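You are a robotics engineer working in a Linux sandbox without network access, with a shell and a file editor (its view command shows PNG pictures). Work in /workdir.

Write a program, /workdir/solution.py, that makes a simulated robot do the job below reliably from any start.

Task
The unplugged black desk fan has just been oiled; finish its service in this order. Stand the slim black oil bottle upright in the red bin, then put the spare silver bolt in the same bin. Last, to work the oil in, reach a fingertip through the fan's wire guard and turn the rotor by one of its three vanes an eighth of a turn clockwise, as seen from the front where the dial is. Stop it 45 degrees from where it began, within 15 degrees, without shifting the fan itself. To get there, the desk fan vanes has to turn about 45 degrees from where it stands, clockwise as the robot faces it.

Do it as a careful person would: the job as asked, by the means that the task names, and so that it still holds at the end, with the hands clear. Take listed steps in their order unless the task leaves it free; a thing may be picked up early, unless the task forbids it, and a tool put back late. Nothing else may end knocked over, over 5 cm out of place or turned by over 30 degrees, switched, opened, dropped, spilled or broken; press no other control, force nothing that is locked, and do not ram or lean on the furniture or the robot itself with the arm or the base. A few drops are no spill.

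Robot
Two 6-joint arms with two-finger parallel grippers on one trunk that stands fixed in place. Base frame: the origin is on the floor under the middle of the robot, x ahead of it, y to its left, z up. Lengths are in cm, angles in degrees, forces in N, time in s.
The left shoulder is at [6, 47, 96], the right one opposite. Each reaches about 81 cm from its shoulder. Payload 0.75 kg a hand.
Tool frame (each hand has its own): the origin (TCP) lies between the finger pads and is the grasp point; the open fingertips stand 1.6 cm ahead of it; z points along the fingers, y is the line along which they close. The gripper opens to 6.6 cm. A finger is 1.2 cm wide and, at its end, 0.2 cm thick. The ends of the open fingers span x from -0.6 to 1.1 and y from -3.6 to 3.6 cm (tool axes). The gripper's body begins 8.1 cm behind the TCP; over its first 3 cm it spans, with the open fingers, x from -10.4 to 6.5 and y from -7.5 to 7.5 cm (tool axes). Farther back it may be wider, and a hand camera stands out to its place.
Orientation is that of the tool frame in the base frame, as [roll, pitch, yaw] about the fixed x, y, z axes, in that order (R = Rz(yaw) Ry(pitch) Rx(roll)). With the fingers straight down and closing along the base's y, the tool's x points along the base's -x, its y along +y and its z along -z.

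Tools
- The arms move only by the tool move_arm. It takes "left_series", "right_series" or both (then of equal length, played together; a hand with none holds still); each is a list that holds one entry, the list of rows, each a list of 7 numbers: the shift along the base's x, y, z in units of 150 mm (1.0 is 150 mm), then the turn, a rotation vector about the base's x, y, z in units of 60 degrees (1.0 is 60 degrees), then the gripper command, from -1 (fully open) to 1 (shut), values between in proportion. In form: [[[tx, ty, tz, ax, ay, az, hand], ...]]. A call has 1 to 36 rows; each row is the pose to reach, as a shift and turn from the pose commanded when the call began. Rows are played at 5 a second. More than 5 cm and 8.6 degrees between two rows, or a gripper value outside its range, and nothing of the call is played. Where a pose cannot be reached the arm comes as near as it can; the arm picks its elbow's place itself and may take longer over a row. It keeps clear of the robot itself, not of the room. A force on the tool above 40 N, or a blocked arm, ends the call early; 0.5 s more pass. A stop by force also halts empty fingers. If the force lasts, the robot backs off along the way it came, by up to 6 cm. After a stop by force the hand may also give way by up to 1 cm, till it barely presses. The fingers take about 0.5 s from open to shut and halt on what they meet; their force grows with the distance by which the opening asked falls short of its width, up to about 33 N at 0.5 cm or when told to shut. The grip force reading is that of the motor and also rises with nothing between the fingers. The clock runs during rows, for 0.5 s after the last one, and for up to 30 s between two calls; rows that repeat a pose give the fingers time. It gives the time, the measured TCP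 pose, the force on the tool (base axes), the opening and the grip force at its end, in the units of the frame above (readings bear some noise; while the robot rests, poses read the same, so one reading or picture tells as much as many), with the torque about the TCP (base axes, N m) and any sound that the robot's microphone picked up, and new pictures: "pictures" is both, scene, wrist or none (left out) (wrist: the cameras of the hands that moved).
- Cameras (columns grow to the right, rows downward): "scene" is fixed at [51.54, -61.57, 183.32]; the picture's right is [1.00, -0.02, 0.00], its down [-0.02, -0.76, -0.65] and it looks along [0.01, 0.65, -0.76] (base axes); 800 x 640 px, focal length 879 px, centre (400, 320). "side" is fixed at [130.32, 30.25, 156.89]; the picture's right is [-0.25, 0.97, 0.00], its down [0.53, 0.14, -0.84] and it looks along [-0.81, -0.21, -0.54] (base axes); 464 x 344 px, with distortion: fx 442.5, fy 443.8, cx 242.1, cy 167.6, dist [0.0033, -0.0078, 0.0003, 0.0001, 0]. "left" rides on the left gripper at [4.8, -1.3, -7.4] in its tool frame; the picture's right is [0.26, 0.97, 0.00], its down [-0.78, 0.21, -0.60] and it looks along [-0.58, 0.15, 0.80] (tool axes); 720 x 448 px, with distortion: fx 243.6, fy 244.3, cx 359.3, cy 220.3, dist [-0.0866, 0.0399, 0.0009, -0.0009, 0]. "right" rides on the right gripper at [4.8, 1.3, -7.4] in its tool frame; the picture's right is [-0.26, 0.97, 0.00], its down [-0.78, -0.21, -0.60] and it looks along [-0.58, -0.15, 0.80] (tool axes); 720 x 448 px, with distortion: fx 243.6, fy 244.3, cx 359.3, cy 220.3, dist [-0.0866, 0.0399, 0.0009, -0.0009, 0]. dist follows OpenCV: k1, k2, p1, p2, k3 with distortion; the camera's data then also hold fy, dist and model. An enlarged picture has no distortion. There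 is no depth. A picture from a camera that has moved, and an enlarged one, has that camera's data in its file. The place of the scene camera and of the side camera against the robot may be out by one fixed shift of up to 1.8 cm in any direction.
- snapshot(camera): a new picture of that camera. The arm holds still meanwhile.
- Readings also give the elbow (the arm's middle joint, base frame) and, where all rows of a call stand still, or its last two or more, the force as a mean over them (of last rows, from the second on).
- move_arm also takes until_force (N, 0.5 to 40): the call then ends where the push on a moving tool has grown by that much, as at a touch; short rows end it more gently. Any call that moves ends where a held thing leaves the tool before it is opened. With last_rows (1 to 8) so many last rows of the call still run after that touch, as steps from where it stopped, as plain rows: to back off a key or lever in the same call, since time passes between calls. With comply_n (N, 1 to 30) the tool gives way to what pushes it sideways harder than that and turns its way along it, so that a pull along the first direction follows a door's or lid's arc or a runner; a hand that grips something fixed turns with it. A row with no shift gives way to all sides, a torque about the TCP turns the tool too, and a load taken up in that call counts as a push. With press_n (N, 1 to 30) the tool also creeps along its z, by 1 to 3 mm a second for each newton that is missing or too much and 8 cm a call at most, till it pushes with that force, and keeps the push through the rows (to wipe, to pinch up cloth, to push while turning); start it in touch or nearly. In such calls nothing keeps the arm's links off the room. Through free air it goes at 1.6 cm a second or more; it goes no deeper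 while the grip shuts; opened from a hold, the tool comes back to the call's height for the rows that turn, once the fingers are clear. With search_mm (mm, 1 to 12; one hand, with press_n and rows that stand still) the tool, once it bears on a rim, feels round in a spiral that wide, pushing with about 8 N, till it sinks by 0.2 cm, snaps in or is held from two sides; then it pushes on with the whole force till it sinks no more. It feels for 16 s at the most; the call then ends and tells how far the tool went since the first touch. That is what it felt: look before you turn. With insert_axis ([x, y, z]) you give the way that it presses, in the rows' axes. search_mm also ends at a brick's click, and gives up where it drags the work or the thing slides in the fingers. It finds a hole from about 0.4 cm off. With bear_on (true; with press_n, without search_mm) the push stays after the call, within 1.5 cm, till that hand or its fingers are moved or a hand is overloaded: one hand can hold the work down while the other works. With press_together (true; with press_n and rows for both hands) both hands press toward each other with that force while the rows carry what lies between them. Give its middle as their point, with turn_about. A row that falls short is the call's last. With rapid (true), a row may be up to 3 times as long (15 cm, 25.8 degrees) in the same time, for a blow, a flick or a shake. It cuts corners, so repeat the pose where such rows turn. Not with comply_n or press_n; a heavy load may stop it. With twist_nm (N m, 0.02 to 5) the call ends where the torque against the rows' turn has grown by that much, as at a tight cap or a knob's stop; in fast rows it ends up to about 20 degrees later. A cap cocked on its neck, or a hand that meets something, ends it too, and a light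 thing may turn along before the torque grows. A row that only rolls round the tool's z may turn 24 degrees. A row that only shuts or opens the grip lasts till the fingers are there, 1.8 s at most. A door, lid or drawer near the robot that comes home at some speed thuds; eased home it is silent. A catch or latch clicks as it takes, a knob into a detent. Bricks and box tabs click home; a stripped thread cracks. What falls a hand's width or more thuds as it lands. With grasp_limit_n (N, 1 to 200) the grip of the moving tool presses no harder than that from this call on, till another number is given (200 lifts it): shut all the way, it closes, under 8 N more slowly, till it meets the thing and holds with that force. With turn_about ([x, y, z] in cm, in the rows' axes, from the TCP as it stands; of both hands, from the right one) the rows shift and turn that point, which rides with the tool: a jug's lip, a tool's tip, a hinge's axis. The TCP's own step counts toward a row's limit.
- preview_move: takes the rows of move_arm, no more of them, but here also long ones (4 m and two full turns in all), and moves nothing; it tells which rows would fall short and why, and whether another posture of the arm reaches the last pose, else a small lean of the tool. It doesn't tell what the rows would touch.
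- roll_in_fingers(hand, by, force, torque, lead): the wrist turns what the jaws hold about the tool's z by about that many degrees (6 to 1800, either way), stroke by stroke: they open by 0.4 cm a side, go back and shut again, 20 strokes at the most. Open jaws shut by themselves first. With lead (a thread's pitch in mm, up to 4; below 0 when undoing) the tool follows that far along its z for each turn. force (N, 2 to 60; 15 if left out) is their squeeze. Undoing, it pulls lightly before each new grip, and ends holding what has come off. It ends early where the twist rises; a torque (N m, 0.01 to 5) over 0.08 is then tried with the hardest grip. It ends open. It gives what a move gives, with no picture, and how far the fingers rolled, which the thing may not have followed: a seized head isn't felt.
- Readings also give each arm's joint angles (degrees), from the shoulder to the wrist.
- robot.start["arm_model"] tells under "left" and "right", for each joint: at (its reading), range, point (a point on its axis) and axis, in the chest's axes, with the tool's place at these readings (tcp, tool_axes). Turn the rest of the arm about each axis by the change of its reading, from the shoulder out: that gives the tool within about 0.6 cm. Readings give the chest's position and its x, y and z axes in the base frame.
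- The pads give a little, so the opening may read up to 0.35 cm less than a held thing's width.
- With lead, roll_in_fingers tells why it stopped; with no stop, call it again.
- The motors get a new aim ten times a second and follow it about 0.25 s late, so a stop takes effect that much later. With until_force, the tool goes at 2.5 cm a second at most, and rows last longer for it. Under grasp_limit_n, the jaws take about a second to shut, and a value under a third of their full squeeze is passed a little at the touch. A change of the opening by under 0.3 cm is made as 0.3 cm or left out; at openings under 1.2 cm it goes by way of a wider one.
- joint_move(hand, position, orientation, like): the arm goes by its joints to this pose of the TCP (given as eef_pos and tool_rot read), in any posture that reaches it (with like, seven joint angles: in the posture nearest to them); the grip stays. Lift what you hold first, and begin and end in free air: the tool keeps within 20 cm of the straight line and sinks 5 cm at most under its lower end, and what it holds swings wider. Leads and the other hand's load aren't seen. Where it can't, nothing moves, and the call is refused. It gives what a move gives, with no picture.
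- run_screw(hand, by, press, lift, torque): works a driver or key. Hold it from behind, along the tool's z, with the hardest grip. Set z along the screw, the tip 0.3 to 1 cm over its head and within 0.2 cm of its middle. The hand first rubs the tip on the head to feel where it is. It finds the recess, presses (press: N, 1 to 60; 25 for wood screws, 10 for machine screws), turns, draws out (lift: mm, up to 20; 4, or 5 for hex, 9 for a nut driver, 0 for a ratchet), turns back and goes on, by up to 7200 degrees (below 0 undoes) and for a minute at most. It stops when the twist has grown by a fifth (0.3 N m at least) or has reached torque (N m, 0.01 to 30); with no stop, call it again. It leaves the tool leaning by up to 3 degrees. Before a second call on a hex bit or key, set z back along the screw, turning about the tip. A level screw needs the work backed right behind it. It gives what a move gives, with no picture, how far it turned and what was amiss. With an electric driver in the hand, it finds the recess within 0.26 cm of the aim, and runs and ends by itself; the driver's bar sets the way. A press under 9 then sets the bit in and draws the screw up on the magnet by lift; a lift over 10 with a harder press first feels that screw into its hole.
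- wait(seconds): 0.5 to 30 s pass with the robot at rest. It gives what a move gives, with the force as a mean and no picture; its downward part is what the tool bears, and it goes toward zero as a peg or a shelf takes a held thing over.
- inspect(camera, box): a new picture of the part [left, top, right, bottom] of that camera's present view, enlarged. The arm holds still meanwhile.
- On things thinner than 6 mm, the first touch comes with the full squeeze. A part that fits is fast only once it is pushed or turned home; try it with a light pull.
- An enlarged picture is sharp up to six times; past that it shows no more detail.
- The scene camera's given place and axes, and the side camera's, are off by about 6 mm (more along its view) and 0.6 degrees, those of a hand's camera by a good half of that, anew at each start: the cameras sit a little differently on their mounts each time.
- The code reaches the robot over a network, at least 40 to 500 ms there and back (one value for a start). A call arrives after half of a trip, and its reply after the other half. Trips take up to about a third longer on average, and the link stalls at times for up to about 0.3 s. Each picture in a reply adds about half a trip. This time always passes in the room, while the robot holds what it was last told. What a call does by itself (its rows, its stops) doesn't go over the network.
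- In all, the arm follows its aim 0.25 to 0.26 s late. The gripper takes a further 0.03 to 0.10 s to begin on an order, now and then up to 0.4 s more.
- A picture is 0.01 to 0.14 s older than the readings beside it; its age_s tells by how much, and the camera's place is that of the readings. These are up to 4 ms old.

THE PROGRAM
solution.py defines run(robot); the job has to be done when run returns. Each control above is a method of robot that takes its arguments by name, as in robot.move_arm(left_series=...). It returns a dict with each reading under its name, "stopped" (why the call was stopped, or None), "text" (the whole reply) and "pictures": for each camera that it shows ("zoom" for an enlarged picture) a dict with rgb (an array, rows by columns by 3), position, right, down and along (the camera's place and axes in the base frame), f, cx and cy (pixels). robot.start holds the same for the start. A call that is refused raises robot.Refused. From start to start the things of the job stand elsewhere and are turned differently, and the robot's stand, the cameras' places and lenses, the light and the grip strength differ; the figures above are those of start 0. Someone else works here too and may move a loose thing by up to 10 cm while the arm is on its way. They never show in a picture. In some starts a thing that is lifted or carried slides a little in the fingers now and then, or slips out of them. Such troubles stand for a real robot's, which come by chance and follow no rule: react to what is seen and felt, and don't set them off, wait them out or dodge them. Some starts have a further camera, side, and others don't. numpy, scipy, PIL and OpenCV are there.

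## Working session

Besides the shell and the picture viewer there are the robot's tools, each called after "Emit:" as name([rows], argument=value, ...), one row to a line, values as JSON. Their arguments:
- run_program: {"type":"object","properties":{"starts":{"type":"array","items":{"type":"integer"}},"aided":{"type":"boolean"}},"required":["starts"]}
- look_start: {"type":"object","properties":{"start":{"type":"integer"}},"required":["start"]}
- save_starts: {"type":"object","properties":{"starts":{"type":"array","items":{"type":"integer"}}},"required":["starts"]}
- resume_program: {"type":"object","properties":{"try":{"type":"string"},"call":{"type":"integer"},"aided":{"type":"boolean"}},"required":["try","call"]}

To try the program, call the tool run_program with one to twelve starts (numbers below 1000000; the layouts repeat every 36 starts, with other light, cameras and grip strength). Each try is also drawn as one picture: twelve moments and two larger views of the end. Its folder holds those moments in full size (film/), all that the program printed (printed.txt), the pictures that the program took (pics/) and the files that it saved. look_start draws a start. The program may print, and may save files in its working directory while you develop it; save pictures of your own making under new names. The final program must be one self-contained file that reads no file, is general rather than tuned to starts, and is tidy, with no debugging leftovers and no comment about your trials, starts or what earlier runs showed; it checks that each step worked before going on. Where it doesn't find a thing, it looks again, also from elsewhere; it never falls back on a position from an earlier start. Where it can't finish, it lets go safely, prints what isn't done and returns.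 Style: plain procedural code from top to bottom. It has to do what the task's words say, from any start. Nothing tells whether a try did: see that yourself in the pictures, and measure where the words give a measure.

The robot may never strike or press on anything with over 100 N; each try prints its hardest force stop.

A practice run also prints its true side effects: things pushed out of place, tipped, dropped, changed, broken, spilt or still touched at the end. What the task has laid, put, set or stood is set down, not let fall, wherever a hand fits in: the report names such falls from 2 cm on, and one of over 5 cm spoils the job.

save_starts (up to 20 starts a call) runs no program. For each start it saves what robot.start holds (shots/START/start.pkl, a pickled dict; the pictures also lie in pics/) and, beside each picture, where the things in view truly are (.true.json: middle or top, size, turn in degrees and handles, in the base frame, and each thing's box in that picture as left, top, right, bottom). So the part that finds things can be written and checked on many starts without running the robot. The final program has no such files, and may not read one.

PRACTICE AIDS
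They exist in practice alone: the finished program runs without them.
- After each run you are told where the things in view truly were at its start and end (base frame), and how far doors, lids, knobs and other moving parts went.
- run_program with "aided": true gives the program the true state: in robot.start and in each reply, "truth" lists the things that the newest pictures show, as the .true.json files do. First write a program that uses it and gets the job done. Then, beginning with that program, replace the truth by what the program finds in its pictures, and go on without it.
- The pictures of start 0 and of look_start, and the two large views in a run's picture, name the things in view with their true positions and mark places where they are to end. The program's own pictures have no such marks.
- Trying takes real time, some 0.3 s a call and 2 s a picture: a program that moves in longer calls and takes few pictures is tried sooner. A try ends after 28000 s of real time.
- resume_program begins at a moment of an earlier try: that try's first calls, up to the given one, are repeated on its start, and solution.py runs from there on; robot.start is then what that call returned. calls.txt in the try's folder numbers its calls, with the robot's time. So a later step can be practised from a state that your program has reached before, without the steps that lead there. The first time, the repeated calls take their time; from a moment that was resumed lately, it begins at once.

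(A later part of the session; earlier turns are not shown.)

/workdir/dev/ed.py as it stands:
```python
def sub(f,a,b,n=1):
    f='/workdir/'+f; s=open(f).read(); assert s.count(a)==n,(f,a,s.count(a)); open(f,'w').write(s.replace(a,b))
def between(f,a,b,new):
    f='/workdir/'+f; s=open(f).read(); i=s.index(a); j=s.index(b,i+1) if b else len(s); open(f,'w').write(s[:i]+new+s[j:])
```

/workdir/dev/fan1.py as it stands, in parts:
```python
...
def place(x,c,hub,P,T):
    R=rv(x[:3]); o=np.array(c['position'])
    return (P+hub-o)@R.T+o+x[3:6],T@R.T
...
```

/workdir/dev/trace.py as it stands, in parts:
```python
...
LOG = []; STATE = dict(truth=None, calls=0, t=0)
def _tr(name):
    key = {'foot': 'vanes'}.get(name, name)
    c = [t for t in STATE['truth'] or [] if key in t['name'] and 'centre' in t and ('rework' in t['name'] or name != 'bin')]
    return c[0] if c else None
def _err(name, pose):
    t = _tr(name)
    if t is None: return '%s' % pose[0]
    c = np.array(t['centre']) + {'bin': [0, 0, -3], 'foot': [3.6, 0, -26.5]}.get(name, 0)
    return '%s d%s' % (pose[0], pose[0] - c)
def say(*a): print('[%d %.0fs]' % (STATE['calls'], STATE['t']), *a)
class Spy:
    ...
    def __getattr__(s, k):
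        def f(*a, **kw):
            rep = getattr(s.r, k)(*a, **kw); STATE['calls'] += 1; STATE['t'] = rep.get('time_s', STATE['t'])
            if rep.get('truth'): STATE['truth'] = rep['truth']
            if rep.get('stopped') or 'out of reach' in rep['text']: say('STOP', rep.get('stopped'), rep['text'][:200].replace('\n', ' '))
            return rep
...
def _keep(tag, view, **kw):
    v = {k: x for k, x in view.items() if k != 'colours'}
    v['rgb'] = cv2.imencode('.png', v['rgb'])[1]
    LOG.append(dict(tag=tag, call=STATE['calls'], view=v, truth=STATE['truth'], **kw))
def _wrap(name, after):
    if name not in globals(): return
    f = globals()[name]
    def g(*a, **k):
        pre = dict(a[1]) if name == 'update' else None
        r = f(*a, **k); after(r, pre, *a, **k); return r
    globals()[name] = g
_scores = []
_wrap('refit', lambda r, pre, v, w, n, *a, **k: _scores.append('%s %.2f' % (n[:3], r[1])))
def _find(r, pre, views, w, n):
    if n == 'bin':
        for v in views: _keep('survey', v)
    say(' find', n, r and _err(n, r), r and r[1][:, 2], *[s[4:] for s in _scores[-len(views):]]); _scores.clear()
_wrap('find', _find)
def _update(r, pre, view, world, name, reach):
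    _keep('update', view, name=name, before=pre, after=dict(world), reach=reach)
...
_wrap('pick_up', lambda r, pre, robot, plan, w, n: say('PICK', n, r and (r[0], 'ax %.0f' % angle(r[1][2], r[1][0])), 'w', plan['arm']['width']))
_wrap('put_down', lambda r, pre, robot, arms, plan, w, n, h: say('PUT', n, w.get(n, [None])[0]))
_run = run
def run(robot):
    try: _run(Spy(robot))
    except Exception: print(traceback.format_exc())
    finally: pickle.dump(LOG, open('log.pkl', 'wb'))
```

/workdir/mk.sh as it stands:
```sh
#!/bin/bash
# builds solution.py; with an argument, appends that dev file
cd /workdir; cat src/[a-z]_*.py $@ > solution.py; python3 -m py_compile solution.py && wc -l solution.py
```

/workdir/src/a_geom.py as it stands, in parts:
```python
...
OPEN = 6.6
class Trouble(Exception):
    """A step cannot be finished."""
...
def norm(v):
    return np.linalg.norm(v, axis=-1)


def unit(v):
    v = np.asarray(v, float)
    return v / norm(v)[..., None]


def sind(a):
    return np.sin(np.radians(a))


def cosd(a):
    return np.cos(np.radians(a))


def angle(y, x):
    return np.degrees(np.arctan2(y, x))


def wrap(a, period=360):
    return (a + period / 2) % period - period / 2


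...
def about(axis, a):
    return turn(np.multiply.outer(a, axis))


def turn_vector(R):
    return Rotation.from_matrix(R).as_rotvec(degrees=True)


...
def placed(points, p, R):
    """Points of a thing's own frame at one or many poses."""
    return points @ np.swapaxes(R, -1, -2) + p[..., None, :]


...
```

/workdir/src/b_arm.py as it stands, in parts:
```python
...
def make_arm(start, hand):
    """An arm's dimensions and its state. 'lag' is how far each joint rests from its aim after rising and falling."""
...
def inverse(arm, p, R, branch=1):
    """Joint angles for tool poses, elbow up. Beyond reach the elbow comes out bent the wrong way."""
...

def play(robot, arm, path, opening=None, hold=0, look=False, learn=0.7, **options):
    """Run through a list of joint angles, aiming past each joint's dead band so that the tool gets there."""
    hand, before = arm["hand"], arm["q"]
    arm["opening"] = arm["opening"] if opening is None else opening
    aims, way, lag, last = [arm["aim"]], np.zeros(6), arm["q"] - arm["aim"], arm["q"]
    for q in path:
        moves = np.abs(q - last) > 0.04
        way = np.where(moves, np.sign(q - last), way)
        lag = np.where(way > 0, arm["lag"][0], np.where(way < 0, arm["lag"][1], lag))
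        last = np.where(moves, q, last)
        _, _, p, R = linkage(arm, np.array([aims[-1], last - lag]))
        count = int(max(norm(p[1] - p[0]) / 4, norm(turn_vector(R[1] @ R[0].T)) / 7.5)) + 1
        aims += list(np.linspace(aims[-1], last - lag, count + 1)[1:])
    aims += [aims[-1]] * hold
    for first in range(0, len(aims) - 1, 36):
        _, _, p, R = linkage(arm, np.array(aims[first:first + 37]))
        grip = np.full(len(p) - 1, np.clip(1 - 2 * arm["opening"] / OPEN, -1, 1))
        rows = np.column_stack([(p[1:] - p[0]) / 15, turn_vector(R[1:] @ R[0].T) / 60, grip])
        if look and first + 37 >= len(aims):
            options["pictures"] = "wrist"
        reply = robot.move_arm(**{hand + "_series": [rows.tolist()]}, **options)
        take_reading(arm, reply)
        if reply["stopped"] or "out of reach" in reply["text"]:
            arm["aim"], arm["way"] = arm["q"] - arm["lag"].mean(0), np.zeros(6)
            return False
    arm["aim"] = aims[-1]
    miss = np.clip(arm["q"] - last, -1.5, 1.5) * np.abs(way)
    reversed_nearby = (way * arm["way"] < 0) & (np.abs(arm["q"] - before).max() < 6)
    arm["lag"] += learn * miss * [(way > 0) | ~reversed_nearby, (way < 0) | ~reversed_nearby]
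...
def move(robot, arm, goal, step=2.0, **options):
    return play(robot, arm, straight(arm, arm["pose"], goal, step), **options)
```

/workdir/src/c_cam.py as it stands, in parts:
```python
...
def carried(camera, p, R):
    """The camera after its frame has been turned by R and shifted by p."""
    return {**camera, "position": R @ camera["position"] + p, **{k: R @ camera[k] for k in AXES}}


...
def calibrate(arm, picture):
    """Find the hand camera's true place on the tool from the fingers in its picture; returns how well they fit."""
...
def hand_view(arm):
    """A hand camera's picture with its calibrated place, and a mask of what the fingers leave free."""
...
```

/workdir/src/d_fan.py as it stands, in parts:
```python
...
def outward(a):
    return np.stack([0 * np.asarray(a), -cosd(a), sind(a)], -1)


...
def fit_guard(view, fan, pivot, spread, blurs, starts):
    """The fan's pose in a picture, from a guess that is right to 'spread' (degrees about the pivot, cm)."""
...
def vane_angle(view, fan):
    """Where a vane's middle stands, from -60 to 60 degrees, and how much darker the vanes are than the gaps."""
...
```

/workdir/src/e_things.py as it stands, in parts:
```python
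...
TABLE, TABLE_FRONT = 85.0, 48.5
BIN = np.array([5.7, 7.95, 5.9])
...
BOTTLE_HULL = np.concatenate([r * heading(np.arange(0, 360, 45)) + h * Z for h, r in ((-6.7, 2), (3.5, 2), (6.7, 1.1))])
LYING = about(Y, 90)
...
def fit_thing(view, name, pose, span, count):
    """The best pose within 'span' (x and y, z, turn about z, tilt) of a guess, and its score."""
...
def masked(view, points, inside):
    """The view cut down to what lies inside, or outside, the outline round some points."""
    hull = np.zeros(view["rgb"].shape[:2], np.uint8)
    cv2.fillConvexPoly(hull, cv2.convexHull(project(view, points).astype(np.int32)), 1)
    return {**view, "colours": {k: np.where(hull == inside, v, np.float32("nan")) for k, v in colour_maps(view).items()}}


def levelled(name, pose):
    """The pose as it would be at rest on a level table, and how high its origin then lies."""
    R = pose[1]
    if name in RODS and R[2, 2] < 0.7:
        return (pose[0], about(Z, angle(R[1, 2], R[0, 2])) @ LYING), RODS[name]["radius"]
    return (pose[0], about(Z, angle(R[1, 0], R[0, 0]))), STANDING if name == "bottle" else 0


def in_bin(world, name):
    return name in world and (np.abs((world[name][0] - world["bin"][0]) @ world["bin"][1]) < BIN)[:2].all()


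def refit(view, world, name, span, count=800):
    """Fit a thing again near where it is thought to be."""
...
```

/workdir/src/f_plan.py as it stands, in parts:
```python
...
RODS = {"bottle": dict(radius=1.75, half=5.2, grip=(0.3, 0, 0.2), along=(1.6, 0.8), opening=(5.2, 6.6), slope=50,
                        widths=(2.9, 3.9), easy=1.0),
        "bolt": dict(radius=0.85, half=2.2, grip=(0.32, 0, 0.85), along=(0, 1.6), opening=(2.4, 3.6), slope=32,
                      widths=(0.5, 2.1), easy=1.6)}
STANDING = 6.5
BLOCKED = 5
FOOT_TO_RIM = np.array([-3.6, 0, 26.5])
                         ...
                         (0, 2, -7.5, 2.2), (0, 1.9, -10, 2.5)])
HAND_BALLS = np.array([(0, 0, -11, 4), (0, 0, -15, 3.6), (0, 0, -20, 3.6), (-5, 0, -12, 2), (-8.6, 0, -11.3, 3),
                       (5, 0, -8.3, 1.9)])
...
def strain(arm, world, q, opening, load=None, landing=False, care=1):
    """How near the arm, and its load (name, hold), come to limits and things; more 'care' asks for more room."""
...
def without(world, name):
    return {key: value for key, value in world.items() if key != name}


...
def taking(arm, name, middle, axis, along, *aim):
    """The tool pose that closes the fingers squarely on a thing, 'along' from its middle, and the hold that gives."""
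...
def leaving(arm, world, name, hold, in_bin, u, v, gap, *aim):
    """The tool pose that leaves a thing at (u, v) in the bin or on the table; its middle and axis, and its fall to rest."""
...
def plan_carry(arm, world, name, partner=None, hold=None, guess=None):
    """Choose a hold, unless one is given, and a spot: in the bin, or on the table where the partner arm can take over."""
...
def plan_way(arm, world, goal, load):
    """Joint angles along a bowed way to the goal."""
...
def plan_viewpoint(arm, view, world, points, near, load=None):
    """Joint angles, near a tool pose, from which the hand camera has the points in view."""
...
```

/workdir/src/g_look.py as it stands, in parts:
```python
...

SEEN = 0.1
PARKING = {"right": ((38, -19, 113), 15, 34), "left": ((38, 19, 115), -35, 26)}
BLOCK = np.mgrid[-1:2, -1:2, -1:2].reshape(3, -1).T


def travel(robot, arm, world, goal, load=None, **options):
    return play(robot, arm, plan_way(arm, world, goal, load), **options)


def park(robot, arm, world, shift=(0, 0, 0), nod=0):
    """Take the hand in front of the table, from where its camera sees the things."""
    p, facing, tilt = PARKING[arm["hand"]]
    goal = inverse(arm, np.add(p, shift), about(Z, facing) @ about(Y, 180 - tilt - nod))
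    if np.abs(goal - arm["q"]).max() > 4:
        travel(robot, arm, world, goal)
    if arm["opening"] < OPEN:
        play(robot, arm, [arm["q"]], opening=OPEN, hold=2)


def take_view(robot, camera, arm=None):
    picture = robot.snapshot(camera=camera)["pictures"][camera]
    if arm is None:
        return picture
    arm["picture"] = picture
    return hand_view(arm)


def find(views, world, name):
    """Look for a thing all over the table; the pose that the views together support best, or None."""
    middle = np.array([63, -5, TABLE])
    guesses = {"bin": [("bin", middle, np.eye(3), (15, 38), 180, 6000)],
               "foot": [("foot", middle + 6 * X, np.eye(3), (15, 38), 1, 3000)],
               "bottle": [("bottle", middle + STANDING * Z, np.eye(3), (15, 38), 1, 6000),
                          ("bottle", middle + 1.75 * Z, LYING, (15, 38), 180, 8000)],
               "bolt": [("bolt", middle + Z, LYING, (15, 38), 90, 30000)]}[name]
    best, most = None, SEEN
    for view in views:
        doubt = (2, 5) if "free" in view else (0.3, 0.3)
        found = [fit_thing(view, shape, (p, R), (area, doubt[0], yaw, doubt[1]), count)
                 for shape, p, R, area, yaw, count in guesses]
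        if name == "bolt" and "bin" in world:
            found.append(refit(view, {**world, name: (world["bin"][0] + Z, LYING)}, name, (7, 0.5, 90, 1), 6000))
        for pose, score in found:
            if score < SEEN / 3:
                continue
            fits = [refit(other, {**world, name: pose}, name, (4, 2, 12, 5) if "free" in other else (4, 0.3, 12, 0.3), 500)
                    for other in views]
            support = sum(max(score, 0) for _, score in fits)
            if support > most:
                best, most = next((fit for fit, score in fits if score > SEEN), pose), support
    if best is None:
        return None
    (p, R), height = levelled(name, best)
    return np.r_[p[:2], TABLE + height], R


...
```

View /workdir/v/m.png

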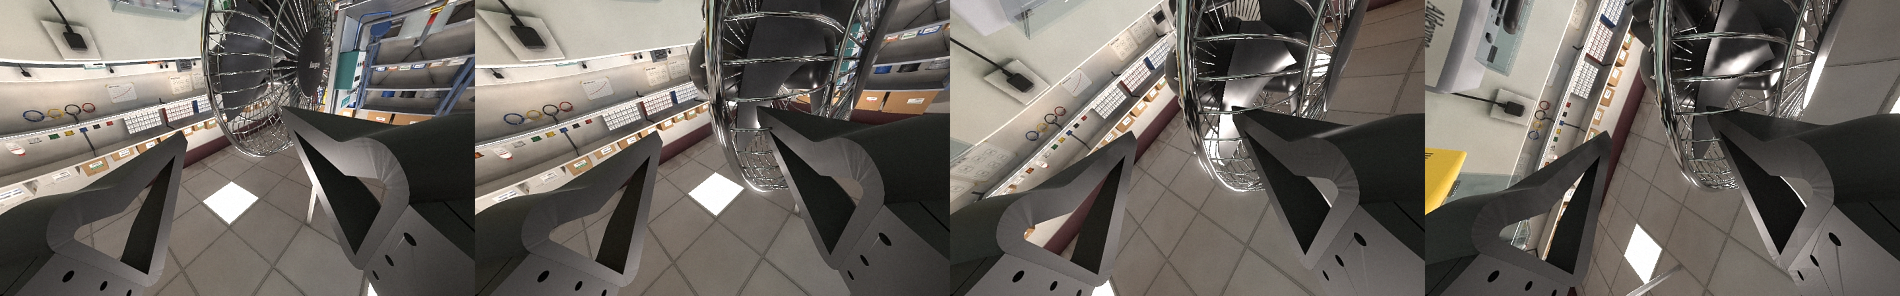

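```bash
cd /workdir/dev && python3 - <<'EOF'
from ed import *
sub('src/b_arm.py','''hold=0, look=False, learn=0.7, **options):''','''hold=0, look=False, learn=0.7, ease=False):''')
sub('src/b_arm.py','''    aims, way, lag, last = [arm["aim"]], np.zeros(6), arm["q"] - arm["aim"], arm["q"]
''','''    aims, way, last = [arm["aim"]], np.zeros(6), arm["q"]
    lag = arm["lag"].mean(0) if ease else arm["q"] - arm["aim"]
''')
sub('src/b_arm.py','''        if look and first + 37 >= len(aims):
            options["pictures"] = "wrist"
''','''        options = {"pictures": "wrist"} if look and first + 37 >= len(aims) else {}
''')
sub('src/f_plan.py','along=(0, 1.6)','along=(-0.5, 1.1)')
between('src/g_look.py','SEEN = 0.1','def take_view','''SEEN = 0.1
BLOCK = np.mgrid[-1:2, -1:2, -1:2].reshape(3, -1).T

# Places from which a hand camera surveys the table: position, heading, tilt and spin. The first is the arm's rest.
LOOKOUTS = {"left": [(38, 19, 115, -35, 26, 0), (52, 17, 111, -35, 42, 160), (45, 3, 112, -48, 20, 0)],
            "right": [(38, -19, 113, 15, 34, 0), (47, -20, 109, 30, 45, -160), (42, -34, 112, 25, 15, 0)]}


def travel(robot, arm, world, goal, load=None, look=False):
    return play(robot, arm, plan_way(arm, world, goal, load), look=look)


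def stand_off(robot, arm, world, place, look=False):
    """Take the open hand to a lookout."""
    goal = inverse(arm, np.array(place[:3], float), about(Z, place[3]) @ about(Y, 180 - place[4]) @ about(Z, place[5]))
    if look or np.abs(goal - arm["q"]).max() > 4:
        travel(robot, arm, world, goal)
    if arm["opening"] < OPEN:
        play(robot, arm, [arm["q"]], opening=OPEN, hold=2)


''')
sub('src/g_look.py','''def stand_off(robot, arm, world, place, look=False):''','''def stand_off(robot, arm, world, place):''')
sub('src/g_look.py','''    if look or np.abs''','''    if np.abs''')
between('src/g_look.py','def find(',None,'''def doubt(view, reach, yaw):
    """The span to search in a view; a hand camera's height and tilt are less sure than a fixed one's."""
    return (reach, 2, yaw, 5) if "free" in view else (reach, 0.3, yaw, 0.3)


def find(views, world, name):
    """Look for a thing all over the table; the pose that the views together support best, or None."""
    guesses = {"bin": [(0, np.eye(3), 180, 6000)], "foot": [(0, np.eye(3), 1, 3000)], "bolt": [(0.85, LYING, 180, 30000)],
               "bottle": [(STANDING, np.eye(3), 1, 6000), (1.75, LYING, 180, 8000)]}[name]
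    candidates = []
    for view in views:
        candidates += [fit_thing(view, name, (np.array([63, -5, TABLE + height]), R), doubt(view, (15, 38), yaw), count)
                       for height, R, yaw, count in guesses]
        if name == "bolt" and "bin" in world:
            inside = {**world, name: (world["bin"][0] + 1.1 * Z, LYING)}
            candidates.append(refit(view, inside, name, (7, 0.5, 180, 1), 6000))
    best, most, tried = None, 1.5 * SEEN, []
    for pose, score in sorted(candidates, key=lambda candidate: -candidate[1]):
        if score < SEEN / 3 or any(norm(pose[0] - p) < 3 for p in tried):
            continue
        tried.append(pose[0])
        for flip in (0, 180) if name in RODS and pose[1][2, 2] < 0.7 else (0,):
            guess = {**world, name: (pose[0], about(Z, flip) @ pose[1])}
            fits = [refit(view, guess, name, doubt(view, 4, 12)) for view in views]
            support = sum(max(score, 0) for _, score in fits)
            if support > most:
                best, most = next(fit for fit, score in fits if score > support / 6), support
    if best is None:
        return None
    (p, R), height = levelled(name, best)
    return np.r_[p[:2], TABLE + height], np.eye(3) if name == "foot" else R


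def survey(robot, arms, world):
    """Find the things anew with all cameras. While one is missing, look from other places as well."""
    views = []
    for k in range(3):
        for hand, arm in arms.items():
            stand_off(robot, arm, world, LOOKOUTS[hand][k])
        views += [take_view(robot, camera, arms.get(camera)) for camera in ("scene", "side", "left", "right")
                  if camera in robot.start["pictures"] and (k == 0 or camera in arms)]
        world = {"table": TABLE}
        for name in ("bin", "foot", "bottle", "bolt"):
            pose = find(views, world, name)
            if pose is not None:
                world[name] = pose
            if pose is not None and name == "bin":
                fits = [refit(view, world, name, doubt(view, 4, 12)) for view in views]
                views = [carried(view, (pose[0] - fit[0]) * (score > 0.35), np.eye(3)) for view, (fit, score) in zip(views, fits)]
        if len(world) == 5:
            break
    for hand, arm in arms.items():
        stand_off(robot, arm, world, LOOKOUTS[hand][0])
    return world


def update(view, world, name, reach):
    """Find a thing again in a hand's picture and bring the others into line with it. False if it is not there."""
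    pose, score = refit(view, world, name, (reach, min(reach, 3), 6 * reach, 7), int(600 * reach))
    if score < SEEN:
        return False
    shift = pose[0] - world[name][0]
    shift *= norm(shift[:2]) < 6
    world[name], world["table"] = pose, pose[0][2] - levelled(name, pose)[1]
    for other in ("foot", "bin", "bottle"):
        if other != name and other in world:
            world[other] = world[other][0] + shift, world[other][1]
            pose, score = refit(view, world, other, (min(reach, 3), 1, 10, 6))
            if score > 2 * SEEN and other != "foot":
                world[other] = pose
    return True


''')
EOF
cat > ../src/h_carry.py <<'EOF'
# ---------------------------------------------------------------- bottle and bolt

def backed(pose, back=0, up=0):
    return pose[0] - back * pose[1][:, 2] + up * Z, pose[1]


def holding(arm, name):
    low, high = RODS[name]["widths"]
    return low < arm["width"] < high


def touch_down(robot, arm, pose, above, below):
    """Creep down from 'above' a pose to 'below' it. Returns the height over the pose at which the hand is held up."""
    lags, height = [], above
    while height > -below:
        height -= 0.4 if height < 2.2 else 0.8
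        ran = play(robot, arm, [inverse(arm, *backed(pose, up=height))], learn=0)
        lags.append(arm["pose"][0][2] - pose[0][2] - height)
        if not ran or lags[-1] > np.clip(min(lags), -0.3, 0.3) + 0.55:
            return height + lags[-1]
    return None


def let_go(robot, arm, name):
    """Stop pressing, open a little and draw back."""
    play(robot, arm, [arm["q"]], learn=0, ease=True)
    play(robot, arm, [arm["q"]], opening=max(arm["opening"], RODS[name]["opening"][0]), hold=3, learn=0)
    pose = arm["pose"]
    move(robot, arm, backed(pose, 4), step=0.7, learn=0)
    move(robot, arm, backed(pose, 13), step=1.5)


def held_pose(arm, hold):
    p, R = arm["pose"]
    side = unit(np.cross(Y, hold[1]))
    return p + R @ hold[0], R @ np.column_stack([side, np.cross(hold[1], side), hold[1]])


def hold_of(arm, pose):
    """The hold on a thing at a pose, once the fingers have centred it."""
    p, R = arm["pose"]
    return R.T @ (pose[0] - p) * [1, 0, 1], unit(R.T @ pose[1][:, 2] * [1, 0, 1])


def measure_hold(arm, name, hold):
    """The hold as the hand camera shows it, for the thing may have slid."""
    pose, score = fit_thing(hand_view(arm), name, held_pose(arm, hold), (1.2, 1.5, 8, 12), 1000)
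    return hold_of(arm, pose) if score > 1.5 * SEEN else hold


def held_view(arm, name, hold):
    """The hand's picture with a held bottle left out."""
    view = hand_view(arm)
    return masked(view, placed(BOTTLE_HULL, *held_pose(arm, hold)), False) if name == "bottle" else view


def beside(arms, arm, world):
    """The world as one arm has to mind it."""
    return {**world, "other hand": next(other["pose"] for other in arms.values() if other is not arm)}


def choose_plan(arms, world, name, failed):
    """The best way to the bin: straight there if that is easy, else by way of a spot where the other arm takes over."""
    def burden(plan):
        return plan["cost"] + failed.count(plan["arm"]["hand"])

    plans = [plan_carry(arm, beside(arms, arm, world), name) for arm in arms.values()]
    for arm, partner in (("right", "left"), ("left", "left"), ("left", "right")):
        if min(map(burden, plans)) > (RODS[name]["easy"] if arm == "right" else BLOCKED):
            plans.append(plan_carry(arms[arm], world, name, arms[partner]))
    return min((plan for plan in plans if plan["cost"] < BLOCKED), key=burden, default=None)


def straddle_bolt(robot, arm, world, grip_pose):
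    """Set the fingertips on the table on both sides of the bolt. The touch tells its depth, and so its exact place."""
    for _ in range(3):
        move(robot, arm, backed(grip_pose(), up=1.5), step=0.7, opening=3)
        if touch_down(robot, arm, grip_pose(), 1.5, 2.5) is None:
            return False
        view = take_view(robot, arm["hand"], arm)
        world["table"] = placed(FINGERTIPS + np.c_[[1, 1, -1, -1]] * Y * arm["width"] / 2, *arm["pose"])[:, 2].min()
        ray = world["bolt"][0] - view["position"]
        world["bolt"] = view["position"] + ray * (world["table"] + 0.85 - view["position"][2]) / ray[2], world["bolt"][1]
        pose, score = refit(view, world, "bolt", (1.2, 0.2, 8, 5))
        if score > SEEN:
            world["bolt"] = pose
        if norm((grip_pose()[0] - arm["pose"][0])[:2]) < 0.6:
            return True
        move(robot, arm, backed(arm["pose"], up=1.5), step=0.7, learn=0)
    return False


def pick_up(robot, plan, world, name):
    """Close in on a thing look by look, grip it and lift it. Returns the hold, or None."""
    arm = plan["arm"]

    def grip_pose():
        return taking(arm, name, world[name][0], world[name][1][:, 2], *plan["x"][:4])[0]

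    points = world[name][0] + BLOCK * [5, 5, 2 + 4 * abs(world[name][1][2, 2])]
    goal = plan_viewpoint(arm, hand_view(arm), world, points, backed(grip_pose(), 15))
    if not (travel(robot, arm, world, goal, look=True) and update(hand_view(arm), world, name, 11)):
        return None
    plan.update(plan_carry(arm, world, name, plan["partner"], guess=plan["x"]))
    if plan["cost"] > BLOCKED:
        plan.update(plan_carry(arm, world, name, plan["partner"]))
    if plan["cost"] > BLOCKED or not travel(robot, arm, world, inverse(arm, *backed(grip_pose(), 11)), look=True):
        return None
    ready = update(hand_view(arm), world, name, 3)
    for back in (6.5, 3):
        ready = (ready and move(robot, arm, backed(grip_pose(), back), step=1.2, opening=RODS[name]["opening"][1], look=True)
                 and update(hand_view(arm), world, name, 1.5))
    if ready and (straddle_bolt(robot, arm, world, grip_pose) if name == "bolt" else move(robot, arm, grip_pose(), step=0.7)):
        hold = hold_of(arm, world[name])
        play(robot, arm, [arm["q"]], opening=0, hold=3, learn=0)
        if holding(arm, name) and move(robot, arm, backed(arm["pose"], up=3), step=0.7, learn=0, look=True) and holding(arm, name):
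            return measure_hold(arm, name, hold)
    let_go(robot, arm, name)
    return None


def sight_bin(robot, arm, world, load, near):
    """Find the bin with the laden hand's camera; where it has been moved out of view, the scene camera shows the way."""
    for _ in range(3):
        points = placed(BLOCK * BIN * [1, 1, 0.5] + 3 * Z, *world["bin"])
        goal = plan_viewpoint(arm, held_view(arm, *load), world, points, near(), load)
        if not travel(robot, arm, world, goal, load, look=True):
            return False
        if update(held_view(arm, *load), world, "bin", 11):
            return True
        world["bin"] = find([take_view(robot, "scene")], {}, "bin") or world["bin"]
    return False


def put_down(robot, plan, world, name, hold):
    """Carry the held thing to its spot and set it down. If the bin will not take it, it goes on the table."""
    arm = plan["arm"]
    del world[name]

    def spot_pose():
        return leaving(arm, world, name, hold, plan["partner"] is None, *plan["x"][4:10])[0]

    for partner in [plan["partner"]] * 2 + [arm]:
        if partner is None and not sight_bin(robot, arm, world, (name, hold), lambda: backed(spot_pose(), up=9)):
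            continue
        if not holding(arm, name):
            break
        hold = measure_hold(arm, name, hold) if arm["picture"] else hold
        fresh = plan_carry(arm, world, name, partner, hold)
        if fresh["cost"] > BLOCKED and partner is not arm:
            continue
        plan.update(fresh)
        above = 8 if partner is None else 3.5
        if not travel(robot, arm, world, inverse(arm, *backed(spot_pose(), up=above)), (name, hold), look=True):
            continue
        hold = measure_hold(arm, name, hold)
        height = touch_down(robot, arm, spot_pose(), above, 3 if name == "bottle" else 1 + plan["x"][6])
        if height is None or height < 2.5 or partner is arm:
            break
        move(robot, arm, backed(spot_pose(), up=above), step=0.8, learn=0, look=True)
    if holding(arm, name):
        world[name] = held_pose(arm, hold)
        let_go(robot, arm, name)
    else:
        move(robot, arm, backed(arm["pose"], up=7), step=1.2)


def is_put_away(world, name):
    return "bin" in world and in_bin(world, name) and (name == "bolt" or world[name][1][2, 2] > 0.9)


def fill_bin(robot, arms):
    """Bring first the bottle, then the bolt into the bin, and see after each carry how the things stand."""
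    world, failed = survey(robot, arms, {"table": TABLE}), []
    for _ in range(10):
        name = "bolt" if is_put_away(world, "bottle") else "bottle"
        if is_put_away(world, name):
            return world
        for needed, words in (("bin", "red bin"), ("foot", "fan"), (name, name)):
            if needed not in world:
                raise Trouble("no camera shows the " + words)
        plan = choose_plan(arms, world, name, failed)
        if plan is None:
            raise Trouble("neither arm has room to bring the %s to the bin" % name)
        seen = beside(arms, plan["arm"], world)
        hold = pick_up(robot, plan, seen, name)
        if hold is None:
            failed.append(plan["arm"]["hand"])
        else:
            failed.clear()
            put_down(robot, plan, seen, name, hold)
        world = survey(robot, arms, without(seen, "other hand"))
    raise Trouble("the %s does not stay in the bin" % name)


EOF
cat > ../src/i_rotor.py <<'EOF'
# ---------------------------------------------------------------- the rotor
# One finger of the open hand goes in flat through the guard's shoulder, between its front and its rim.

TIP = np.array([0.32, 3.37, 1.6])
FINGER = np.array([0, -sind(14.7), cosd(14.7)])
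SHOULDER = (-2.78, 11.87)
LEAD, TRAIL = 12, 5


def upright(fan):
    """The fan's pose without the roll about its shaft, which the like wires leave open."""
    return fan[0], fan[1] @ about(X, -angle(fan[1][2, 1], fan[1][2, 2]))


def reaching(fan, a, depth):
    """The tool pose that has the fingertip 'depth' inside the guard at angle a."""
    p, frame = upright(fan)
    x, z = -outward(a + 90), unit(X - outward(a))
    R = np.column_stack([x, np.cross(z, x), z])
    return p + frame @ (SHOULDER[0] * X + SHOULDER[1] * outward(a) + R @ (depth * FINGER - TIP)), frame @ R


def face_fan(robot, arm, world):
    """Look at the fan from the front. Returns its pose and the angle of a vane."""
    guess = world["foot"][0] + FOOT_TO_RIM
    for offset, facing in (((-31, -4, 1.5), 15), ((-34, -9, -3), 25), ((-28, 3, 5), 0)):
        stand_off(robot, arm, world, (*(guess + offset), facing, 34, 0))
        view = take_view(robot, arm["hand"], arm)
        fan, _ = fit_guard(view, (guess, np.eye(3)), guess, (3, 2.5), (12, 8, 5, 3), 600)
        fan, score = fit_guard(view, upright(fan), fan[0], (3, 0.7), (4, 2.5, 1.5, 1), 300)
        vane, contrast = vane_angle(view, upright(fan))
        if score > 0.22 and contrast > 0.2:
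            return fan, vane
    raise Trouble("the fan's guard and vanes cannot be made out")


def track_guard(arm, fan, depth):
    """The fan's pose in the hand's new picture, searched the wider the farther the finger still is from it."""
    view, tip = hand_view(arm), arm["pose"][0] + arm["pose"][1] @ TIP
    if depth < -10:
        fan, _ = fit_guard(view, fan, fan[0], (3.5, 2), (14, 9, 5, 3), 800)
    if depth < -2:
        return fit_guard(view, fan, tip, (2.5, 0.8), (6, 3, 2, 1.3), 300)
    return fit_guard(view, fan, tip, (0.8, 0.25), (3, 2, 1.3), 30)


def stroke(robot, arm, world, fan, first, last):
    """Put the fingertip through the guard at one angle, sweep it clockwise to another, and draw it out."""
    way = [(first, depth) for depth in (-7, -3, -1.3, 0, 1)] + [(first - 2, 1.8)]
    way += [(a, 2.5) for a in np.linspace(first - 4, last, int((first - last) / 4.5) + 1)]
    a, depth = first, -14
    ran = travel(robot, arm, world, inverse(arm, *reaching(fan, a, depth)), look=True)
    for step in way:
        found, score = track_guard(arm, fan, depth) if ran else (fan, 0)
        if score < 0.2:
            break
        fan, (a, depth) = found, step
        goal = reaching(fan, a, depth)
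        ran = move(robot, arm, goal, step=1 if depth < 1.5 else 0.5, look=True, learn=0.7 * (depth < 0.5))
        ran = ran and (depth < -2 or (goal[0] - arm["pose"][0]) @ goal[1] @ FINGER < 0.7)
    for out in (1.8, 1, -1, -4, -12):
        if out < depth:
            found, score = track_guard(arm, fan, depth) if arm["picture"] and depth > 0 else (fan, 0)
            fan, depth = found if score > 0.2 else fan, out
            move(robot, arm, reaching(fan, a, depth), step=0.5 if depth > -2 else 1.5, look=depth > 0, learn=0)


def turn_rotor(robot, arm, world):
    """Turn the rotor 45 degrees clockwise, in further strokes if the view from the front shows that it fell short."""
    before, start = face_fan(robot, arm, world)
    fan, turned = before, 0
    world = {**world, "foot": (before[0] - FOOT_TO_RIM, np.eye(3))} if False else world
    for _ in range(4):
        vanes = start + np.array([-120, 0, 120])
        room = [strain(arm, without(world, "foot"), np.array([inverse(arm, *reaching(fan, a, depth)) for depth in (-14, 2.5)
                       for a in (vane - turned + LEAD, vane - 45 - TRAIL)]), OPEN).max() for vane in vanes]
        if min(room) > BLOCKED:
            raise Trouble("no vane is within reach")
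        vane = vanes[np.argmin(room)]
        stroke(robot, arm, world, fan, vane - turned + LEAD, vane - 45 - TRAIL)
        fan, now = face_fan(robot, arm, world)
        turned = wrap(start - now - 30, 120) + 30
        if turned > 37:
            break
    if abs(turned - 45) > 13:
        raise Trouble("the rotor has turned by %.0f degrees" % turned)
    if norm(fan[0] - before[0]) > 1.5:
        raise Trouble("the fan has shifted")
    return turned


EOF
sed -i '/if False else world/d' ../src/i_rotor.py
cat > ../src/z_run.py <<'EOF'
def run(robot):
    arms = {hand: make_arm(robot.start, hand) for hand in ("left", "right")}
    for hand, arm in arms.items():
        calibrate(arm, robot.start["pictures"][hand])
    try:
        world = fill_bin(robot, arms)
        turned = turn_rotor(robot, arms["right"], beside(arms, arms["right"], world))
        print("Done: bottle and bolt are in the bin, and the rotor has turned by %.0f degrees." % turned)
    except Trouble as trouble:
        print("Not done:", trouble)
EOF
python3 - <<'EOF'
from ed import *
sub('src/f_plan.py','HAND_BALLS = np','FINGERTIPS = np.array([(0.81, 0, 1.6), (-0.16, 0, 1.6)] * 2)\nHAND_BALLS = np')
sub('dev/trace.py',"def say(*a): print('[%d %.0fs]' % (STATE['calls'], STATE['t']), *a)","OUT = []; T0 = time.time()\ndef say(*a): OUT.append(' '.join(map(str, ('[%d %.0fs]' % (STATE['calls'], STATE['t']),) + a)))")
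sub('dev/trace.py',"    finally: pickle.dump(LOG, open('log.pkl', 'wb'))","    finally: pickle.dump(LOG, open('log.pkl', 'wb')); open('trace.txt', 'w').write('\\n'.join(OUT) + '\\n'); print('wall %.0f cpu %.0f pics %d' % (time.time() - T0, time.process_time(), STATE.get('pics', 0)))")
sub('dev/trace.py',"            if rep.get('truth')","            STATE['pics'] = STATE.get('pics', 0) + len(rep.get('pictures') or {})\n            if rep.get('truth')")
between('dev/trace.py','def _find','_wrap(\'find\'','''def _find(r, pre, views, w, n):
    if n == 'bin':
        for v in views: _keep('survey', v)
    if r: _scores.clear(); [refit(v, {**w, n: r}, n, doubt(v, 4, 12), 300) for v in views]
    say(' find', n, r and _err(n, r), '' if not r or n == 'foot' else 'yaw %.0f' % angle(*r[1][1::-1, 0 if r[1][2, 2] > .7 else 2]), 'LYING' * bool(r and n == 'bottle' and r[1][2, 2] < .7), *[s[4:] for s in _scores[-len(views):]]); _scores.clear()
''')
sub('dev/trace.py',"_wrap('put_down', lambda r, pre, robot, arms, plan, w, n, h:","_wrap('put_down', lambda r, pre, robot, plan, w, n, h:")
sub('dev/trace.py',"_run = run\n",'''def _track(r, pre, arm, fan, depth):
    t = _tr('foot') or {}; p, R = arm['pose']; Q = (p + R @ TIP - r[0][0]) @ upright(r[0])[1]
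    _keep('guard', hand_view(arm), fan0=fan, fan=r[0], depth=depth, pose=arm['pose'])
    say(' guard d%.1f sc %.2f tip x %.2f r %.2f a %.1f jump %.2f' % (depth, r[1], Q[0], norm(Q[1:]), angle(Q[2], -Q[1]), norm((p + R @ TIP - fan[0]) @ upright(fan)[1] - Q)), 'true', t.get('pivot'), t.get('axis'), t.get('now'))
_wrap('track_guard', _track)
def _face(r, pre, robot, arm, w):
    _keep('face', hand_view(arm), fan=r[0]); say('FACE', r[0][0], turn_vector(r[0][1]), 'vane', r[1], 'true', (_tr('foot') or {}).get('now'))
_wrap('face_fan', _face)
_run = run
''')
EOF
cd .. && ./mk.sh dev/trace.py
```

```text
1176 solution.py
```

Emit:
run_program(starts=[0,3,5], aided=true)

```text
start 0: the program ran to its end; ended at 319 s after 115 calls; force stops 1, the hardest at 40 N; side effects: sealed contact oil bottle was let fall 2 cm into its place; picture: runs/019_start0/film.png
truly, at the start (base frame, cm): sealed contact oil bottle middle [61.9, 5.4, 91.5], turned 70.0 degrees; rework bin top [66.0, 20.6, 85.3], turned -60.0 degrees; bolt middle [55.5, -8.7, 85.9], turned -67.0 degrees; rework bin middle [66.0, 20.6, 88.0], turned -60.0 degrees; desk fan vanes middle [69.3, -15.0, 111.5], turned to -0.0 degrees (shut 0.0, open 180.0)
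truly, at the end (base frame, cm): sealed contact oil bottle middle [70.7, 21.6, 91.8], turned 105.0 degrees; rework bin top [66.0, 20.6, 85.3], turned -60.0 degrees; bolt middle [66.2, 19.2, 86.2], turned -56.0 degrees; rework bin middle [66.0, 20.6, 88.0], turned -60.0 degrees; desk fan vanes middle [69.3, -15.0, 111.5], turned to -0.0 degrees (shut 0.0, open 180.0); desk fan speed dial middle [66.5, -15.0, 89.7], turned to 0.0 degrees (shut 0.0, open 120.0); desk fan middle [73.5, -15.0, 104.9], turned -90.0 degrees
truly, parts that move: desk fan vanes turns from 0 (shut) to 180 (open) degrees: -0 at the start, -0 to -0 on the way, -0 at the end; desk fan speed dial turns from 0 (shut) to 120 (open) degrees: 0 at the start, 0 to 0 on the way, 0 at the end; programming jig power switch turns from -7 (shut) to 7 (open) degrees: -7 at the start, -7 to -7 on the way, -7 at the end; programming jig flash key slides from 0 (shut) to 3 (open) mm: -0 at the start, -0 to -0 on the way, -0 at the end; programming jig test key slides from 0 (shut) to 3 (open) mm: -0 at the start, -0 to -0 on the way, -0 at the end
Not done: no vane is within reach
wall 760 cpu 93 pics 45

start 3: the program ran to its end; ended at 571 s after 133 calls; force stops 0; side effects: sealed contact oil bottle tipped; rework bin was pushed out of place; sealed contact oil bottle was let fall 3 cm into its place; picture: runs/019_start3/film.png
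truly, at the start (base frame, cm): sealed contact oil bottle middle [51.2, -13.0, 91.5], turned 49.0 degrees; rework bin top [56.9, 12.6, 85.3], turned 113.0 degrees; bolt middle [50.5, -21.2, 85.9], turned 73.0 degrees; rework bin middle [56.9, 12.6, 88.0], turned 113.0 degrees; desk fan vanes middle [69.3, -25.0, 111.5], turned to -0.0 degrees (shut 0.0, open 180.0)
truly, at the end (base frame, cm): sealed contact oil bottle middle [57.4, -12.4, 87.1], turned 110.0 degrees; rework bin top [57.8, -11.5, 85.3], turned 120.0 degrees; bolt middle [50.5, -21.2, 85.9], turned 73.0 degrees; rework bin middle [57.8, -11.5, 88.0], turned 120.0 degrees; desk fan vanes middle [69.3, -25.0, 111.5], turned to -0.0 degrees (shut 0.0, open 180.0); desk fan speed dial middle [66.5, -25.0, 89.7], turned to 0.0 degrees (shut 0.0, open 120.0); desk fan middle [73.5, -25.0, 104.9], turned -90.0 degrees
truly, parts that move: desk fan vanes turns from 0 (shut) to 180 (open) degrees: -0 at the start, -0 to -0 on the way, -0 at the end; desk fan speed dial turns from 0 (shut) to 120 (open) degrees: 0 at the start, 0 to 0 on the way, 0 at the end; programming jig power switch turns from -7 (shut) to 7 (open) degrees: -7 at the start, -7 to -7 on the way, -7 at the end; programming jig test key slides from 0 (shut) to 3 (open) mm: -0 at the start, -0 to -0 on the way, -0 at the end; programming jig clamp turns from 0 (shut) to 80 (open) degrees: -0 at the start, -0 to -0 on the way, -0 at the end
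Not done: the bottle does not stay in the bin
wall 1425 cpu 282 pics 85

start 5: the program ran to its end; ended at 109 s after 41 calls; force stops 0; side effects: none; picture: runs/019_start5/film.png
truly, at the start (base frame, cm): sealed contact oil bottle middle [56.6, -8.9, 91.5], turned -124.0 degrees; rework bin top [57.9, 5.6, 85.3], turned 71.0 degrees; bolt middle [50.4, -24.4, 85.9], turned 161.0 degrees; rework bin middle [57.9, 5.6, 88.0], turned 71.0 degrees; desk fan vanes middle [69.3, -25.0, 111.5], turned to -0.0 degrees (shut 0.0, open 180.0)
truly, at the end (base frame, cm): sealed contact oil bottle middle [62.0, 1.1, 91.8], turned -85.0 degrees; rework bin top [57.9, 5.6, 85.3], turned 71.0 degrees; bolt middle [50.4, -24.4, 85.9], turned 161.0 degrees; rework bin middle [57.9, 5.6, 88.0], turned 71.0 degrees; desk fan vanes middle [69.3, -25.0, 111.5], turned to -0.0 degrees (shut 0.0, open 180.0); desk fan speed dial middle [66.5, -25.0, 89.7], turned to 0.0 degrees (shut 0.0, open 120.0); desk fan middle [73.5, -25.0, 104.9], turned -90.0 degrees
truly, parts that move: desk fan vanes turns from 0 (shut) to 180 (open) degrees: -0 at the start, -0 to -0 on the way, -0 at the end; desk fan speed dial turns from 0 (shut) to 120 (open) degrees: 0 at the start, 0 to 0 on the way, 0 at the end; programming jig power switch turns from -7 (shut) to 7 (open) degrees: -7 at the start, -7 to -7 on the way, -7 at the end; programming jig flash key slides from 0 (shut) to 3 (open) mm: -0 at the start, -0 to -0 on the way, -0 at the end; programming jig test key slides from 0 (shut) to 3 (open) mm: -0 at the start, -0 to -0 on the way, -0 at the end
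Not done: no vane is within reach
wall 258 cpu 37 pics 16
```

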